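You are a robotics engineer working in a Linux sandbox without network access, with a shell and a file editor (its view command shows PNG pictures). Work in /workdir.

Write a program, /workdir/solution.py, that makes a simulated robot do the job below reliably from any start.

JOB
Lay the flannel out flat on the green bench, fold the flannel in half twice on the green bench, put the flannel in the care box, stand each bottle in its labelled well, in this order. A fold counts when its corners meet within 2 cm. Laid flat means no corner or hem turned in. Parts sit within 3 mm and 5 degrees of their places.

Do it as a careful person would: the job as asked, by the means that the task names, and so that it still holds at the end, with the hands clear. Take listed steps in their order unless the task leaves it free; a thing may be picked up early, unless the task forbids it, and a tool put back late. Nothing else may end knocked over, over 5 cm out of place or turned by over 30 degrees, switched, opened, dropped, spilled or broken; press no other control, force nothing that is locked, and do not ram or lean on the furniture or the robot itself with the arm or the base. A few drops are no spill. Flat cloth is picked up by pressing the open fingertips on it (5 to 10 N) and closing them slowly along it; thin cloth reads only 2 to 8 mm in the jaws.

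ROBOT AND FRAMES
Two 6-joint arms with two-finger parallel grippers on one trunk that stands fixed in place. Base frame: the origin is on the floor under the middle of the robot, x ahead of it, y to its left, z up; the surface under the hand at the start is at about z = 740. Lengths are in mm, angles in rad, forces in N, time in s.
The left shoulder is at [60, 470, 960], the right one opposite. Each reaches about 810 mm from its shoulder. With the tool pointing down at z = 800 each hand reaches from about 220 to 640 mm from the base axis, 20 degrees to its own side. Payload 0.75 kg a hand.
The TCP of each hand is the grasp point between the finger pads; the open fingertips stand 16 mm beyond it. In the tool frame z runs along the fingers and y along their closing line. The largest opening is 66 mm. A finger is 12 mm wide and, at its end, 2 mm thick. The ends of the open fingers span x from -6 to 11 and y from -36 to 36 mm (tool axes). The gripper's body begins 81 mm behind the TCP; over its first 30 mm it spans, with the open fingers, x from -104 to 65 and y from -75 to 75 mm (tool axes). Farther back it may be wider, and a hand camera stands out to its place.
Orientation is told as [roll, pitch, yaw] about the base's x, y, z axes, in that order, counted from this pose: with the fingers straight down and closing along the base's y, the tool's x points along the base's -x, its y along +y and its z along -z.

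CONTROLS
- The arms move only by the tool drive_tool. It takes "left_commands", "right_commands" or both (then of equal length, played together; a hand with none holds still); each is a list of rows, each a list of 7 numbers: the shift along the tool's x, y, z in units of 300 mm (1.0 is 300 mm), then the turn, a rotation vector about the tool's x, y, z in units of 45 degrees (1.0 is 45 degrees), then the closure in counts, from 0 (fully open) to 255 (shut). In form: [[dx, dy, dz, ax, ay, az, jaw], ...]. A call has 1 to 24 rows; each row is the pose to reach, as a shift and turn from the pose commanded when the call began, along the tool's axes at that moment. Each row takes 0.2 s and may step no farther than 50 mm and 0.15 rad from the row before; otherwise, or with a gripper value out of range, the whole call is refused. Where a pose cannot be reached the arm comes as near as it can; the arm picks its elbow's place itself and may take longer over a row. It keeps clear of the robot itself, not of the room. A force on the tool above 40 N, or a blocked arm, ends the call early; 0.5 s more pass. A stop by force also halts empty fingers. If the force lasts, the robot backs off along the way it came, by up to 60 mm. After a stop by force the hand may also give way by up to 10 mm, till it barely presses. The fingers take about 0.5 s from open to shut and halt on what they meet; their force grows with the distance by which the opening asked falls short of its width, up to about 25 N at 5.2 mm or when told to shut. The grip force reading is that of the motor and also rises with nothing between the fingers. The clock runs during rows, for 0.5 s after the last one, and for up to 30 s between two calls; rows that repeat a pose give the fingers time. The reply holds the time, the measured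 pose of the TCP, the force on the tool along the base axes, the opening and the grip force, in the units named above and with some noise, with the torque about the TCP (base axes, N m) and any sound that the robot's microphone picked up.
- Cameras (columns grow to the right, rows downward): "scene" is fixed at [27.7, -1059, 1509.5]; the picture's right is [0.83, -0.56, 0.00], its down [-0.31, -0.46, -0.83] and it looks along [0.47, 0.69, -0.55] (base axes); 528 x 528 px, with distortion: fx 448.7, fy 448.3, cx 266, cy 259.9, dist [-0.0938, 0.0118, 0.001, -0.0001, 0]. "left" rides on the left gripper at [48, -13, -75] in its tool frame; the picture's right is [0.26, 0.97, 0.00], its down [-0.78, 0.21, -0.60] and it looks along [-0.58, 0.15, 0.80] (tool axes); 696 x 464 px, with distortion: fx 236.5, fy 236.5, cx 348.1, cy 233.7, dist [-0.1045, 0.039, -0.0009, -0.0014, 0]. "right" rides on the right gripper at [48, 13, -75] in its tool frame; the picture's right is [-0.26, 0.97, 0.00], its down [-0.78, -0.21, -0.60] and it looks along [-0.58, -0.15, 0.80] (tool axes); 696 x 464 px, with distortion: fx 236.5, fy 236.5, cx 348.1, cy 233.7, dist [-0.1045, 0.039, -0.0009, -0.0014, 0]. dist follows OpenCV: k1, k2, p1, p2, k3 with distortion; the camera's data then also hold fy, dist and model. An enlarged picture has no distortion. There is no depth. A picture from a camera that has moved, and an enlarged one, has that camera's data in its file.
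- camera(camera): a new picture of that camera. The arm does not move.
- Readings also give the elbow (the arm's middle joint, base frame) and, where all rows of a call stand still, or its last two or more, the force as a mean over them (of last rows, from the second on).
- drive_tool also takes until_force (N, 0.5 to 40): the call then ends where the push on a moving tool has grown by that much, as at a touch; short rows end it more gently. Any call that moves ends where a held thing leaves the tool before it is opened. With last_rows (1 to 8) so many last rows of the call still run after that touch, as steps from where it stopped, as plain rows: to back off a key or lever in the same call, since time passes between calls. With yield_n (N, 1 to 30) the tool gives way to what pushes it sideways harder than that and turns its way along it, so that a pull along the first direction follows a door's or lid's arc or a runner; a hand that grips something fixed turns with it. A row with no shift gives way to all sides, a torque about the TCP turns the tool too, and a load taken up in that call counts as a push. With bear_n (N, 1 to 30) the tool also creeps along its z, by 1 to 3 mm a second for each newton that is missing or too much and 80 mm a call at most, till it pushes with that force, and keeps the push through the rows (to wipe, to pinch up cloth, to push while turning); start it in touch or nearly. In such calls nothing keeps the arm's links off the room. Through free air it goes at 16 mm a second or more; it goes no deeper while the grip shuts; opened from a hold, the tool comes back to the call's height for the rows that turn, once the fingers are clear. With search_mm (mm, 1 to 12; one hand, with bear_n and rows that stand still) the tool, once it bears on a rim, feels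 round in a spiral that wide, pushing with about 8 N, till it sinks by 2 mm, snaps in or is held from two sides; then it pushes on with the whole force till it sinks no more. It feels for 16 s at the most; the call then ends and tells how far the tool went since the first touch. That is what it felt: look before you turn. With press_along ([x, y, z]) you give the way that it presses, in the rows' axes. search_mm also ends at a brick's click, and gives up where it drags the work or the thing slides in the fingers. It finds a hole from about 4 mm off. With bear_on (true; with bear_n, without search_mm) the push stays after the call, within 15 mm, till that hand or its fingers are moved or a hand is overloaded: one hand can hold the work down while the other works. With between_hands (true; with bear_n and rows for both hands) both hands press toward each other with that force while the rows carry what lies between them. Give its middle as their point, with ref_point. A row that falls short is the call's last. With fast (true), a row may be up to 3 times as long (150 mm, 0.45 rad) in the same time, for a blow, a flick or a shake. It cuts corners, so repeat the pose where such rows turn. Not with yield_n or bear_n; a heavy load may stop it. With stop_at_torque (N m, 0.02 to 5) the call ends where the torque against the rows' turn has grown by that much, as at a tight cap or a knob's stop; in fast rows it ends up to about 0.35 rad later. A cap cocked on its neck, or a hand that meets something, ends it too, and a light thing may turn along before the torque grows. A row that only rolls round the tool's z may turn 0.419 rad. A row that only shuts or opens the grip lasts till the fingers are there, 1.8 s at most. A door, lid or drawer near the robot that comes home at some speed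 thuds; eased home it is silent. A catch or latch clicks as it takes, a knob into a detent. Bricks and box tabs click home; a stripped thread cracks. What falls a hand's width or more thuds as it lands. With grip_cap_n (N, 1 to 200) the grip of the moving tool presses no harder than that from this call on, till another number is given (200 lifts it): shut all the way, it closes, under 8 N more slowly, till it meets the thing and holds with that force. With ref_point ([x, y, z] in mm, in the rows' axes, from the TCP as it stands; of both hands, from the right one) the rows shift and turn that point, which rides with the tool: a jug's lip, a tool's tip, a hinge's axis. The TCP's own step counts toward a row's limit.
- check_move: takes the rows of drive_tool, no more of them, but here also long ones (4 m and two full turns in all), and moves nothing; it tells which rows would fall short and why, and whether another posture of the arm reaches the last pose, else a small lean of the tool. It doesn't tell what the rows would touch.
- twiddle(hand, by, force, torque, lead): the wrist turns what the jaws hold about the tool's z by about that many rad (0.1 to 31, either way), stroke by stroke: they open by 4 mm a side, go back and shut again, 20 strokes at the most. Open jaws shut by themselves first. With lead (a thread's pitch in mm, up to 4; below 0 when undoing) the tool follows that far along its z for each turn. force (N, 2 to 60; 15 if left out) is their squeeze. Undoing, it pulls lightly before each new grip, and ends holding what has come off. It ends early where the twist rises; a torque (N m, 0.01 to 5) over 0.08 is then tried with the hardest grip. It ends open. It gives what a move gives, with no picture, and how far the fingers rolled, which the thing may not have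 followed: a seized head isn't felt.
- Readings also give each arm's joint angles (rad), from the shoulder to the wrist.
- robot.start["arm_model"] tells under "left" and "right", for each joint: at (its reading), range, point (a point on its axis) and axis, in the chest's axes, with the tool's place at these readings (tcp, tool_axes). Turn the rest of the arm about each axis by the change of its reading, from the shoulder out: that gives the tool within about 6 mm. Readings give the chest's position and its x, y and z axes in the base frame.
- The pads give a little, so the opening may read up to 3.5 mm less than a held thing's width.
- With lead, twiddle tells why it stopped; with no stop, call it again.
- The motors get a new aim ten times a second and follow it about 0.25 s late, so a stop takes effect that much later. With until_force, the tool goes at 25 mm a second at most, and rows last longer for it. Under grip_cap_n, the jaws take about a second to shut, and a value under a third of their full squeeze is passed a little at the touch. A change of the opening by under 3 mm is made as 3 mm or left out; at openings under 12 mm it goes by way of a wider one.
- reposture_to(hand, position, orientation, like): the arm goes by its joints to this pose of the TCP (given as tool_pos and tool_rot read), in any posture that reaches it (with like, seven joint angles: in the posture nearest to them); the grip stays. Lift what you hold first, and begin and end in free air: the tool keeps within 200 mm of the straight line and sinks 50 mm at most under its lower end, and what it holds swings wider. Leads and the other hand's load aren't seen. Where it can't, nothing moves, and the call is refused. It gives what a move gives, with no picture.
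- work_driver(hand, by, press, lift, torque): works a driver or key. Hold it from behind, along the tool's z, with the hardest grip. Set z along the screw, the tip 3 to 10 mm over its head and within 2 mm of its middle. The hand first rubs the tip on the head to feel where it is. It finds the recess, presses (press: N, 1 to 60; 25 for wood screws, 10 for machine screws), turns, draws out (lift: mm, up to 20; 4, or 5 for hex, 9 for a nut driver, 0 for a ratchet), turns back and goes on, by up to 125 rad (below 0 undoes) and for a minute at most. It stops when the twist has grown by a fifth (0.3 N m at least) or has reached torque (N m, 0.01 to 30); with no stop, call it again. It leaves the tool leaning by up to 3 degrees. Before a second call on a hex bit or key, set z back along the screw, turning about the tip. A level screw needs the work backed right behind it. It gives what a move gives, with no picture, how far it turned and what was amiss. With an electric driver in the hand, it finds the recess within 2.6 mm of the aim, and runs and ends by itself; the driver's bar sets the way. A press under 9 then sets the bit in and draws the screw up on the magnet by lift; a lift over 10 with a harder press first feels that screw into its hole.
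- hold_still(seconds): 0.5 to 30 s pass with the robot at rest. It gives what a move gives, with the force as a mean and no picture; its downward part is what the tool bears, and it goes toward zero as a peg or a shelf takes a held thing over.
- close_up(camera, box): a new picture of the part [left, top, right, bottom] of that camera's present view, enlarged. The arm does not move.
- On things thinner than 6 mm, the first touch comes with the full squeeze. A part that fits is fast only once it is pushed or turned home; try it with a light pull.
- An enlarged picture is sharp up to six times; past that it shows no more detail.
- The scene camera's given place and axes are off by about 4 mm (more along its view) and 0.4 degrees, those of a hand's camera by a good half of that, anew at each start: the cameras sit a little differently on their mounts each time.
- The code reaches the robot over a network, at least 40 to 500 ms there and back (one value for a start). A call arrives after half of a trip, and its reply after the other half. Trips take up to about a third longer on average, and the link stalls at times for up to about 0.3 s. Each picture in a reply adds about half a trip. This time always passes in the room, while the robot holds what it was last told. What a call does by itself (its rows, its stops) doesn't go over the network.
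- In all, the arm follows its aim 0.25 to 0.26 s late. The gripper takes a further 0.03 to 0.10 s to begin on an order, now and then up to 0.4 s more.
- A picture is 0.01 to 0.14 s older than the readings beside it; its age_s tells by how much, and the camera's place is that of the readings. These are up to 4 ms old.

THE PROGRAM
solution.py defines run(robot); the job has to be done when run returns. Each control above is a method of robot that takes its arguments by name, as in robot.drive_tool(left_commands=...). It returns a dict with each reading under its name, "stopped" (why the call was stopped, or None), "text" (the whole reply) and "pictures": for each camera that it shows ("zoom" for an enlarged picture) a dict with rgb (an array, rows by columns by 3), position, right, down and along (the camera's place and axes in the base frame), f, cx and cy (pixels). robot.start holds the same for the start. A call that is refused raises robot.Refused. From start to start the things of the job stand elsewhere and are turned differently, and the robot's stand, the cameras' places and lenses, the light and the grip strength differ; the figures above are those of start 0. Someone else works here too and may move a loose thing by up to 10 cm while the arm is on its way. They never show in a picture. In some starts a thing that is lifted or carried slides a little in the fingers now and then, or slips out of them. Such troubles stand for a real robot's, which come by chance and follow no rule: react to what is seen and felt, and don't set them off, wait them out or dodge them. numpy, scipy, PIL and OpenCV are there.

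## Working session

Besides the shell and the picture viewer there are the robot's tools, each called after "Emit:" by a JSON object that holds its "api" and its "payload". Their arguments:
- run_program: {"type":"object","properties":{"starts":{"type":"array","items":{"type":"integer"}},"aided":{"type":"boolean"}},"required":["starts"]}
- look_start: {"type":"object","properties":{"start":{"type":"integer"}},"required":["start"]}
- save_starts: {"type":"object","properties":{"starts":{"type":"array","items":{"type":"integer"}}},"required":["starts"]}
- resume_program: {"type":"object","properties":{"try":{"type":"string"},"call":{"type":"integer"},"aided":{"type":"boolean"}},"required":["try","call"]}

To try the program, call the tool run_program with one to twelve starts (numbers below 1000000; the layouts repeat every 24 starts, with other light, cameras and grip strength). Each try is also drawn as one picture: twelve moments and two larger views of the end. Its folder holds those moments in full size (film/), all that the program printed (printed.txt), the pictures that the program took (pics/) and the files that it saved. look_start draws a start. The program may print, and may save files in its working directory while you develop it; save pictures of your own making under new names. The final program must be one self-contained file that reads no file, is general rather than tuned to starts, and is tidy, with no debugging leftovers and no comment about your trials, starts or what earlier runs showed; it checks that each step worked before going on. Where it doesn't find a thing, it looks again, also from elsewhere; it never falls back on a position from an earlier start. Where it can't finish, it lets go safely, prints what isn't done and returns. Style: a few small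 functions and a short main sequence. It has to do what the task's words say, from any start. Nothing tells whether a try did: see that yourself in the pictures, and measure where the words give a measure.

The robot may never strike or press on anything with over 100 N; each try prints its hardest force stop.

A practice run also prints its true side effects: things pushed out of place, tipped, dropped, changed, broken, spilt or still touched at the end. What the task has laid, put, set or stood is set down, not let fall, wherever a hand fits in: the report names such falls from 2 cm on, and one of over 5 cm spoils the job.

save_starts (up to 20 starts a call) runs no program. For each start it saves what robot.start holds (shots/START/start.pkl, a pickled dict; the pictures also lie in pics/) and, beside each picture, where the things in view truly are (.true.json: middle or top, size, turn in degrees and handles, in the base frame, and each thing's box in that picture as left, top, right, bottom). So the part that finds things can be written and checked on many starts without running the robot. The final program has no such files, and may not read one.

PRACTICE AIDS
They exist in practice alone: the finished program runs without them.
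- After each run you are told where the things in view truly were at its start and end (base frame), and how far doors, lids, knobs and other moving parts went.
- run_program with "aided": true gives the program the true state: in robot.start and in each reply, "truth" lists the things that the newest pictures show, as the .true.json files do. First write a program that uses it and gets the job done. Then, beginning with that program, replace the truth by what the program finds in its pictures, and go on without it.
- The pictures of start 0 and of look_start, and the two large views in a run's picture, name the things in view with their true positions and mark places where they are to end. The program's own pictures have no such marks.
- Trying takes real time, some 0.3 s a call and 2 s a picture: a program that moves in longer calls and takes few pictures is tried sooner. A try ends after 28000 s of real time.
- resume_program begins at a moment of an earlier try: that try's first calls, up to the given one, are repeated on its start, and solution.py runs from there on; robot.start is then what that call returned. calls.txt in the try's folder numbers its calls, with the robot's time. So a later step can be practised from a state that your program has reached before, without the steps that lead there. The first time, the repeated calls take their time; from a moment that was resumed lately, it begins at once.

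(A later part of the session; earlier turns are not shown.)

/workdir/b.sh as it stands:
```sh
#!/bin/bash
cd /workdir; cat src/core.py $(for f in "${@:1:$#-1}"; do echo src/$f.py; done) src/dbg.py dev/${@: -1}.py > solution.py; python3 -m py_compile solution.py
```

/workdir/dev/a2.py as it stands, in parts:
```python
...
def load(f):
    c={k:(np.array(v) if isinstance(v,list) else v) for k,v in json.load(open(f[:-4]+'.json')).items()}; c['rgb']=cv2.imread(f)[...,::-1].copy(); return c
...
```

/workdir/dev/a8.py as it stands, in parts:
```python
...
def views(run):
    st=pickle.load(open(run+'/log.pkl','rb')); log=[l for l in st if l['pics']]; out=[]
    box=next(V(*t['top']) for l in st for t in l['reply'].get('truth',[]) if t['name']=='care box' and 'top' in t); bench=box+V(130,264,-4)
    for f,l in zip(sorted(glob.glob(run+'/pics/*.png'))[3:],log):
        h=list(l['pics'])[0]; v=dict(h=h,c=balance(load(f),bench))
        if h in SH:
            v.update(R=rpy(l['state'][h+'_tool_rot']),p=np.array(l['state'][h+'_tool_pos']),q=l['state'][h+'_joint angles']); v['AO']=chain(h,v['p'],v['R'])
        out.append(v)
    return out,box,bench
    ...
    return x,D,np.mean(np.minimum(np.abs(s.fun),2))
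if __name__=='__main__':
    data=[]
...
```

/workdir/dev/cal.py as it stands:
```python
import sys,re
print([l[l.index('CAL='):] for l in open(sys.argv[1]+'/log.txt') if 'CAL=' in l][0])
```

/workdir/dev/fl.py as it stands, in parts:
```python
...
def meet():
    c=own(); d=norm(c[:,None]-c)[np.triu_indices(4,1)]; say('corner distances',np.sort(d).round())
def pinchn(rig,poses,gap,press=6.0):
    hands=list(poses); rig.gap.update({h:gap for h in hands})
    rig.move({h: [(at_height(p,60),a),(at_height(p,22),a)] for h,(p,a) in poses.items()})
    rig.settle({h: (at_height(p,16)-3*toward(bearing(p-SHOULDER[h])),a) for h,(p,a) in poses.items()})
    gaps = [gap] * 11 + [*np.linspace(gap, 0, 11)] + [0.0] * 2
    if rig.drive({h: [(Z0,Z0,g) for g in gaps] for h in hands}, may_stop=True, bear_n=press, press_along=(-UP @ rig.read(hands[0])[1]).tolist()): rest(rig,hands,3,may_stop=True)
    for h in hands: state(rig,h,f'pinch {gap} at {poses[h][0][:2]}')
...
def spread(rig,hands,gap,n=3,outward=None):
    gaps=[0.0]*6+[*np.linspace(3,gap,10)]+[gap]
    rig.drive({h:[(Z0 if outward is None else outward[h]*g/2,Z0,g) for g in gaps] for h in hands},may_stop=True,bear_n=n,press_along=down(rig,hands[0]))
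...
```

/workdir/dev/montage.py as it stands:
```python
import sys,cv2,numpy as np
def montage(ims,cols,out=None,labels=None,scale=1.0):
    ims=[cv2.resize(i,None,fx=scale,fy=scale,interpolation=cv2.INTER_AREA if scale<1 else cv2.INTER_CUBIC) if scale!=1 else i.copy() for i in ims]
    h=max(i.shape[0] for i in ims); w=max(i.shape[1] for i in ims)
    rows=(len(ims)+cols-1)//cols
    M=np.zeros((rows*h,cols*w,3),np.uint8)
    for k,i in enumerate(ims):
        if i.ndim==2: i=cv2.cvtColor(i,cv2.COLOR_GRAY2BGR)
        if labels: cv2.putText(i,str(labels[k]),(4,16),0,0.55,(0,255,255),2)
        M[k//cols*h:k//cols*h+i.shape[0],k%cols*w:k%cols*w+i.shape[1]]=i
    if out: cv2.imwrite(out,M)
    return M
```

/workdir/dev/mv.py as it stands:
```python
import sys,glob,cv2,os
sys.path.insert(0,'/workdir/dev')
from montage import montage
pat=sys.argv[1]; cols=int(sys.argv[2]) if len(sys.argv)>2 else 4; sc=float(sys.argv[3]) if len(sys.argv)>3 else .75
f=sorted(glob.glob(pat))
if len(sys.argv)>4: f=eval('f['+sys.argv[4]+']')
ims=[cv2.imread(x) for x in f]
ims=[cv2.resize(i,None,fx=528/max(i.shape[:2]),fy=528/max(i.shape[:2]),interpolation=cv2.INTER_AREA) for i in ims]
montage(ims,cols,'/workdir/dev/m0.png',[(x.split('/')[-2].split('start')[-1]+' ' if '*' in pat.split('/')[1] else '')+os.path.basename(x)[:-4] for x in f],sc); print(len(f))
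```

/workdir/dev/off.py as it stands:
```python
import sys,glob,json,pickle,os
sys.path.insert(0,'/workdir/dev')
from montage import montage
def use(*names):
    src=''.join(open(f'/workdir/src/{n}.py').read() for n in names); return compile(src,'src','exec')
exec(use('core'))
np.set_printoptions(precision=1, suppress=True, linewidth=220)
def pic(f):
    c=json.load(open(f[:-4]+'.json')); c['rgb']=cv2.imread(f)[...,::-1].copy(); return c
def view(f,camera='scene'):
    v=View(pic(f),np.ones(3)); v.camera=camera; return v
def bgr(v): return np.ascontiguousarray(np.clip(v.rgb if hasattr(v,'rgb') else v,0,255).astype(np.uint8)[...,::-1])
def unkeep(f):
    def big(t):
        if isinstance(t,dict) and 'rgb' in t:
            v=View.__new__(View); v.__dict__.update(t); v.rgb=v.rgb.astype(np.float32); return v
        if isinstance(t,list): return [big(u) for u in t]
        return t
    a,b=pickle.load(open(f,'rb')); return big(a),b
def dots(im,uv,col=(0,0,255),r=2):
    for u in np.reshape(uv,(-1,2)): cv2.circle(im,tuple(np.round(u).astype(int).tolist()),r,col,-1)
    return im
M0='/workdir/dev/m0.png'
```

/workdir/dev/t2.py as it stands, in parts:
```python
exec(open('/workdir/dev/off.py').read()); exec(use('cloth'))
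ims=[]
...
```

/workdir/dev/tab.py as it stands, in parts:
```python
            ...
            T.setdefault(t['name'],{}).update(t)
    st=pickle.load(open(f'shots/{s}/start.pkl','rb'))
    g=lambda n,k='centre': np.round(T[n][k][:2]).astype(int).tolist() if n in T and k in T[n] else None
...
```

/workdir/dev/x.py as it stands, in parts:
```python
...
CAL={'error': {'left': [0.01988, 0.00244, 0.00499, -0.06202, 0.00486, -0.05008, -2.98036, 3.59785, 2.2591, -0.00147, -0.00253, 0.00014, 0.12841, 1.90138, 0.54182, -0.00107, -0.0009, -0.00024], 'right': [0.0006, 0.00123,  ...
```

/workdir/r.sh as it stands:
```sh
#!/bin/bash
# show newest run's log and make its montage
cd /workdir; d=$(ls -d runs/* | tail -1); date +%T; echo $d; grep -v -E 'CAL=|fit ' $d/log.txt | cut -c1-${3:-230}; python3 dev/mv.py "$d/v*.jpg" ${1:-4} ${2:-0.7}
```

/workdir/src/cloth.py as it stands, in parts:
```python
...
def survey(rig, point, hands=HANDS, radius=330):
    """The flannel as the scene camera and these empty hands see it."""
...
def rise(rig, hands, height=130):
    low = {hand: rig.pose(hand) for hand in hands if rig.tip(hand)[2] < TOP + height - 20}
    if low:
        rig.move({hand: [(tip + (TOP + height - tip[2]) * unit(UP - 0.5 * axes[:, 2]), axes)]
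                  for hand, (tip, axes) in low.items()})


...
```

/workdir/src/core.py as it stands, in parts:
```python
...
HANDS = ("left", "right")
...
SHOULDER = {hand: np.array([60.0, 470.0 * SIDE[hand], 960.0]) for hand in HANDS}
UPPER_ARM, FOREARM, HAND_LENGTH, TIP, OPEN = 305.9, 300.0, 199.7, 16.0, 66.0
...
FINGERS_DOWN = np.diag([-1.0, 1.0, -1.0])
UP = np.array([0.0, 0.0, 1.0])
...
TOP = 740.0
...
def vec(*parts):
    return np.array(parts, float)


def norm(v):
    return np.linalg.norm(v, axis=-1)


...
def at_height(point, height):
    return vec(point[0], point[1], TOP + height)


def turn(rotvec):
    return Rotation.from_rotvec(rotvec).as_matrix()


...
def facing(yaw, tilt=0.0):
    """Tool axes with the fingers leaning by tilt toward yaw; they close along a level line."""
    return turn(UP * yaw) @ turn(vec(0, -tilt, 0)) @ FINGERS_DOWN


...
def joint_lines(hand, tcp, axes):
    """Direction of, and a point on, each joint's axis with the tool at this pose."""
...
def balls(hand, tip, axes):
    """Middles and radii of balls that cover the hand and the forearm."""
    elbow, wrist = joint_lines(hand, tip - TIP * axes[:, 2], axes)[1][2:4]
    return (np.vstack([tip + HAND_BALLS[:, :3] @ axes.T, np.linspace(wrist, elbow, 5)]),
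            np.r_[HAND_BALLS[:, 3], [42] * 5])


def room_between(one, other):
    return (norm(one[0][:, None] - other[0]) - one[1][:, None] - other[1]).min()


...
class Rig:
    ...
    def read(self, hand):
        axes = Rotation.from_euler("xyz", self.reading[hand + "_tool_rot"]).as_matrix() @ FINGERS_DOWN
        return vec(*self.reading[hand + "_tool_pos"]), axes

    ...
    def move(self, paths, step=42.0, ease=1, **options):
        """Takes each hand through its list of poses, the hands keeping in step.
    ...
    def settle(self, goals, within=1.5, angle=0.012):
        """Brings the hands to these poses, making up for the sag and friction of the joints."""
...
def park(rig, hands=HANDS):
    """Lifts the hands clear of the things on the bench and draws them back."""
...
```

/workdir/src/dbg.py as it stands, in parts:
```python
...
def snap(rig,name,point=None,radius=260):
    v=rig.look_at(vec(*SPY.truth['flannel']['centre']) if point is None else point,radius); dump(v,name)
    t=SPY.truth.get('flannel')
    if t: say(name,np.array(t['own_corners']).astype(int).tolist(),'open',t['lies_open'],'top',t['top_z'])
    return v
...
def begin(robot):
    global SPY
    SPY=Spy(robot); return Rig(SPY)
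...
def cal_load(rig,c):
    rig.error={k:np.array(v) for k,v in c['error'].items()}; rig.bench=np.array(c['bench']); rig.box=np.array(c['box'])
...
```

View /workdir/dev/m0.png

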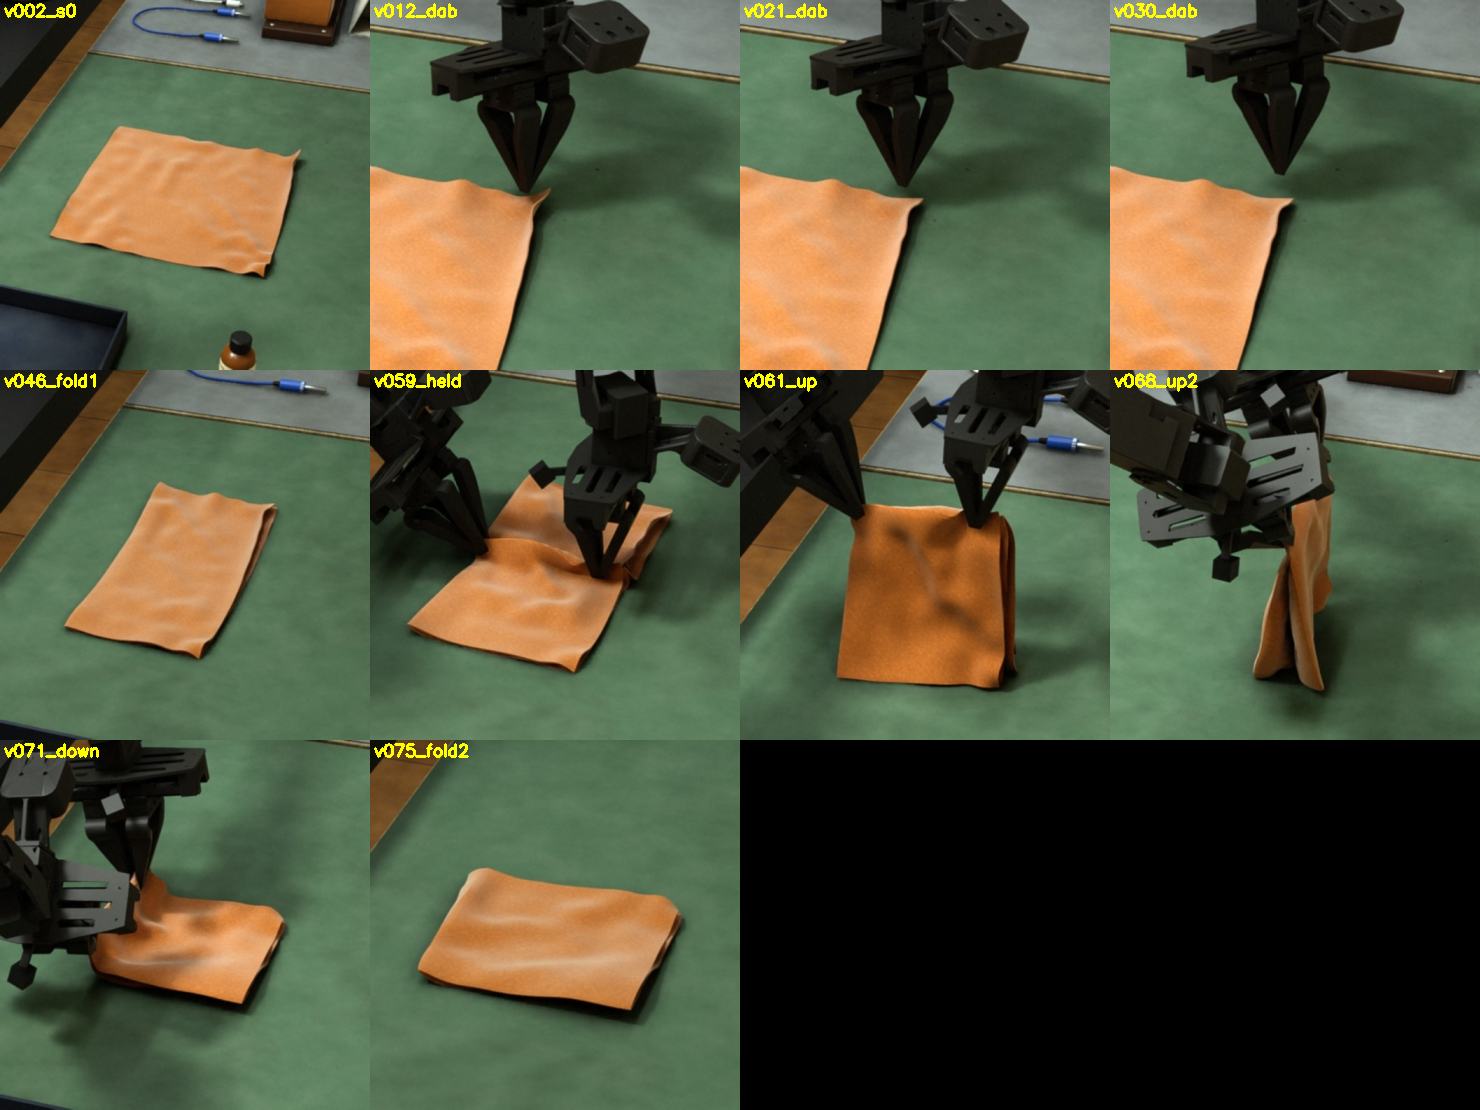

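```bash
cd /workdir; cat > dev/t3.py <<'E'
exec(open('/workdir/dev/off.py').read()); exec(use('cloth'))
def wrist_angles(hand, tip, axes):
    lines = joint_lines(hand, tip - TIP * axes[:, 2], axes)[0]
    across, forearm = lines[1], lines[3]
    return Rotation.from_matrix(np.array([np.cross(across, forearm), across, forearm]) @ axes).as_euler("ZYZ")
for s in (0,1,5):
    st=pickle.load(open(f'shots/{s}/start.pkl','rb'))
    for h in HANDS:
        axes = Rotation.from_euler("xyz", st[h + "_tool_rot"]).as_matrix() @ FINGERS_DOWN
        print(np.round(st[h+'_joint angles'][4:],2).tolist() if h+'_joint angles' in st else [k for k in st], np.round(wrist_angles(h,vec(*st[h+'_tool_pos'])+TIP*axes[:,2],axes),2).tolist())
def rep(poses):
    o=[]
    for h,(p,a) in poses.items():
        q=np.degrees(wrist_angles(h,p,a)); D=norm(p-216*a[:,2]-SHOULDER[h]); o.append(f'{h[0]} D{D:4.0f} q {q[0]:4.0f} {q[1]:4.0f} {q[2]:4.0f}')
    return '  '.join(o)+f'  room {room_between(*[balls(h,*poses[h]) for h in HANDS]):.0f}'
def pair(mid,z,rot,lean,tn,tf,half=60):
    R=turn(UP*rot)@turn(vec(lean,0,0))
    return {'left':(at_height(mid+R@vec(half,0,0),z),R@facing(0,tf)),'right':(at_height(mid-R@vec(half,0,0),z),R@facing(0,tn))}
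if __name__=='__main__':
  for tn,tf in ((.75,0),(.6,0),(.5,0),(.5,-.1),(.6,.1)):
    print(tn,tf,rep(pair(vec(388,65,0),0,0,0,tn,tf)))
  for name,rot,a,b in (('-x',90,(540,-20),(330,-20)),('-x',90,(540,20),(330,20)),('+x',90,(290,-20),(500,-20)),('45',45,(500,-60),(350,90)),('45b',45,(340,110),(480,-40)),('60',60,(320,80),(490,-20))):
    for z,p in ((175,a),(95,(vec(*a)*.3+vec(*b)*.7)),(15,b)): print(name,z,p,rep(pair(vec(*p,0),z,math.radians(rot),0,.62,0)))
E
python3 dev/t3.py
```

```text
[0.0, 1.64, 0.97] [-0.0, 1.64, -0.97]
[0.0, 1.61, 0.18] [-0.0, 1.61, 0.18]
[0.0, 1.75, 1.05] [-0.0, 1.75, -1.05]
[0.0, 1.7, 0.68] [0.0, 1.7, 0.68]
[0.0, 1.66, 1.05] [-0.0, 1.66, -1.05]
[0.0, 1.43, -0.83] [0.0, 1.43, -0.83]
0.75 0 l D 561 q   -0   67  -46  r D 552 q  -50   60  104  room 43
0.6 0 l D 561 q   -0   67  -46  r D 556 q  -40   59   95  room 25
0.5 0 l D 561 q   -0   67  -46  r D 561 q  -32   60   88  room 12
0.5 -0.1 l D 576 q   -4   75  -43  r D 561 q  -32   60   88  room 16
0.6 0.1 l D 546 q    5   60  -50  r D 556 q  -40   59   95  room 12
-x 175 (540, -20) l D 667 q    0  102 -132  r D 563 q   34   67  -71  room 27
-x 95 [393. -20.] l D 551 q    0   75 -142  r D 428 q   48   38  -87  room 27
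-x 15 (330, -20) l D 508 q    0   58 -148  r D 379 q   75   25 -113  room 27
-x 175 (540, 20) l D 642 q   -0  102 -129  r D 583 q   32   69  -64  room 27
-x 95 [393.  20.] l D 521 q    0   69 -140  r D 454 q   45   38  -80  room 27
-x 15 (330, 20) l D 474 q    0   52 -145  r D 408 q   68   24 -102  room 27
+x 175 (290, -20) l D 517 q    0   77 -152  r D 374 q   40   36  -69  room 27
+x 95 [437. -20.] l D 579 q   -0   82 -139  r D 463 q   44   43  -85  room 27
+x 15 (500, -20) l D 615 q    0   88 -134  r D 514 q   46   44  -90  room 27
45 175 (500, -60) l D 707 q    0  101  -90  r D 436 q    4   27   -6  room 27
45 95 [395.  45.] l D 545 q    0   73  -90  r D 438 q  -29   20   42  room 27
45 15 (350, 90) l D 474 q    0   52  -90  r D 458 q  -50   18   69  room 27
45b 175 (340, 110) l D 484 q    0   73  -90  r D 491 q  -24   39   42  room 27
45b 95 [438.   5.] l D 603 q    0   93  -90  r D 426 q  -19   17   26  room 27
45b 15 (480, -40) l D 658 q    0   88  -90  r D 417 q  -10    3   11  room 27
60 175 (320, 80) l D 477 q    0   72 -109  r D 443 q   -8   29   13  room 27
60 95 [439.  10.] l D 585 q   -0   84 -105  r D 432 q   23   18  -31  room 27
60 15 (490, -20) l D 635 q    0   88 -104  r D 445 q   51   14  -66  room 27
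```

```bash
cd /workdir; cat > dev/e13.py <<'E'
def run(robot):
    rig=begin(robot); cal_load(rig,CAL); h='right'
    sheet=survey(rig,vec(380,-15,740)); park(rig,['left']); snap(rig,'s0',None,130); meet()
    mid=sheet.middle; near=sheet.outline[np.abs(sheet.outline[:,1]-mid[1])<20]; p=vec(near[:,0].min()+12,mid[1],TOP); ax=facing(0)
    rig.move({h:[(at_height(p,130),ax)]}); pinchn(rig,{h:(p,ax)},50,8); snap(rig,'held',None,130); meet()
    rig.move({h:[(at_height(p,70),ax)]},22,ease=5); snap(rig,'up',None,130); meet()
    box=at_height(rig.box,0); ax2=facing(math.pi/2)
    rig.move({h:[(at_height(p,170),ax),(at_height(box+150*Y,170),ax2)]},22,ease=5); snap(rig,'up2',at_height(box+150*Y,100),150); meet()
    rig.move({h:[(at_height(box+80*Y,130),ax2),(at_height(box+0*Y,90),ax2)]},18,ease=5); snap(rig,'over',at_height(box+50*Y,50),150); meet()
    rig.move({h:[(at_height(box-75*Y,45),ax2)]},18,ease=5); rig.settle({h:(at_height(box-75*Y,22),ax2)}); snap(rig,'in',box,150); meet()
    spread(rig,[h],56); rise(rig,[h]); park(rig); snap(rig,'done',box,150); meet()
E
(cat dev/fl.py dev/e13.py; python3 dev/cal.py runs/012_start2) > dev/x.py; ./b.sh cloth x
```

```text
(no output)
```

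Emit:
{"api": "resume_program", "payload": {"try": "019_start2", "call": 75, "aided": true}}

```text
start 2: the program ran to its end; ended at 172 s after 28 calls; force stops 0; side effects: none; picture: runs/020_start2/film.png
truly, at the start (base frame, mm): flannel middle [394.0, 102.0, 763.0], its own corners [[455.0, 103.0, 741.0], [478.0, 40.0, 763.0], [357.0, 38.0, 741.0], [364.0, 232.0, 741.0]], 24% lying open; green bench top [498.0, -130.0, 740.0], turned -90.0 degrees; care box top [368.0, -394.0, 744.0], turned -90.0 degrees; polish bottle middle [616.0, -368.0, 791.0], turned 53.0 degrees; oil bottle middle [696.0, -484.0, 785.0], turned -8.0 degrees; care box middle [368.0, -420.0, 756.0], turned -90.0 degrees
truly, at the end (base frame, mm): flannel middle [379.0, -278.0, 757.0], its own corners [[312.0, -237.0, 745.0], [266.0, -197.0, 741.0], [363.0, -470.0, 748.0], [403.0, -270.0, 741.0]], 38% lying open; green bench top [498.0, -130.0, 740.0], turned -90.0 degrees; care box top [375.0, -394.0, 744.0], turned -90.0 degrees; polish bottle middle [616.0, -368.0, 791.0], turned 53.0 degrees; oil bottle middle [696.0, -484.0, 785.0], turned -8.0 degrees; blue plug middle [416.0, 540.0, 747.0], turned -90.0 degrees; care box middle [375.0, -420.0, 756.0], turned -90.0 degrees; blue lead middle [299.0, 600.0, 743.0]; blue plug middle [416.0, 660.0, 747.0], turned -90.0 degrees; white plug middle [410.0, 709.0, 746.0], turned -90.0 degrees
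```

```bash
/workdir/r.sh 4 0.7 330; wc -l /workdir/runs/019_start2/calls.txt; head -3 /workdir/runs/019_start2/calls.txt
```

```text
12:18:31
runs/020_start2
[7 t=126 r=7] s0 [[426, 128, 744], [415, 153, 741], [296, 44, 741], [427, -60, 763]] open 0.45 top 772.0
[7 t=126 r=7] corner distances [ 27. 155. 161. 169. 189. 214.]
[14 t=143 r=25] pinch 50 at [305.4  19.4] right tip [306.7  27.6 743.7] tilt 2 gap 1.5 F [-1.5, -2.0, 10.2]
[15 t=143 r=26] held [[426, 128, 744], [415, 153, 741], [294, 30, 740], [425, -59, 762]] open 0.44 top 773.0
[15 t=143 r=26] corner distances [ 27. 160. 164. 173. 188. 213.]
[17 t=146 r=33] up [[426, 128, 744], [415, 153, 741], [294, 16, 768], [424, -59, 762]] open 0.45 top 792.0
[17 t=146 r=33] corner distances [ 27. 150. 175. 185. 188. 213.]
[19 t=152 r=45] up2 [[314, -89, 743], [281, -56, 741], [358, -252, 903], [416, -209, 741]] open 0.31 top 926.0
[19 t=152 r=45] corner distances [ 47. 158. 177. 204. 233. 266.]
[21 t=156 r=53] over [[312, -167, 743], [275, -128, 741], [359, -403, 823], [407, -257, 741]] open 0.37 top 845.0
[21 t=156 r=53] corner distances [ 54. 131. 174. 185. 254. 299.]
[24 t=160 r=62] in [[307, -234, 748], [265, -194, 741], [355, -480, 752], [395, -270, 741]] open 0.37 top 797.0
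[24 t=160 r=62] corner distances [ 58.  95. 151. 214. 251. 300.]
[28 t=171 r=77] done [[312, -237, 745], [266, -197, 741], [363, -470, 748], [403, -270, 741]] open 0.38 top 791.0
[28 t=171 r=77] corner distances [ 61.  97. 155. 204. 239. 290.]
7
298 /workdir/runs/019_start2/calls.txt
1 0.2 s camera
2 3.4 s drive_tool
3 3.7 s camera
```

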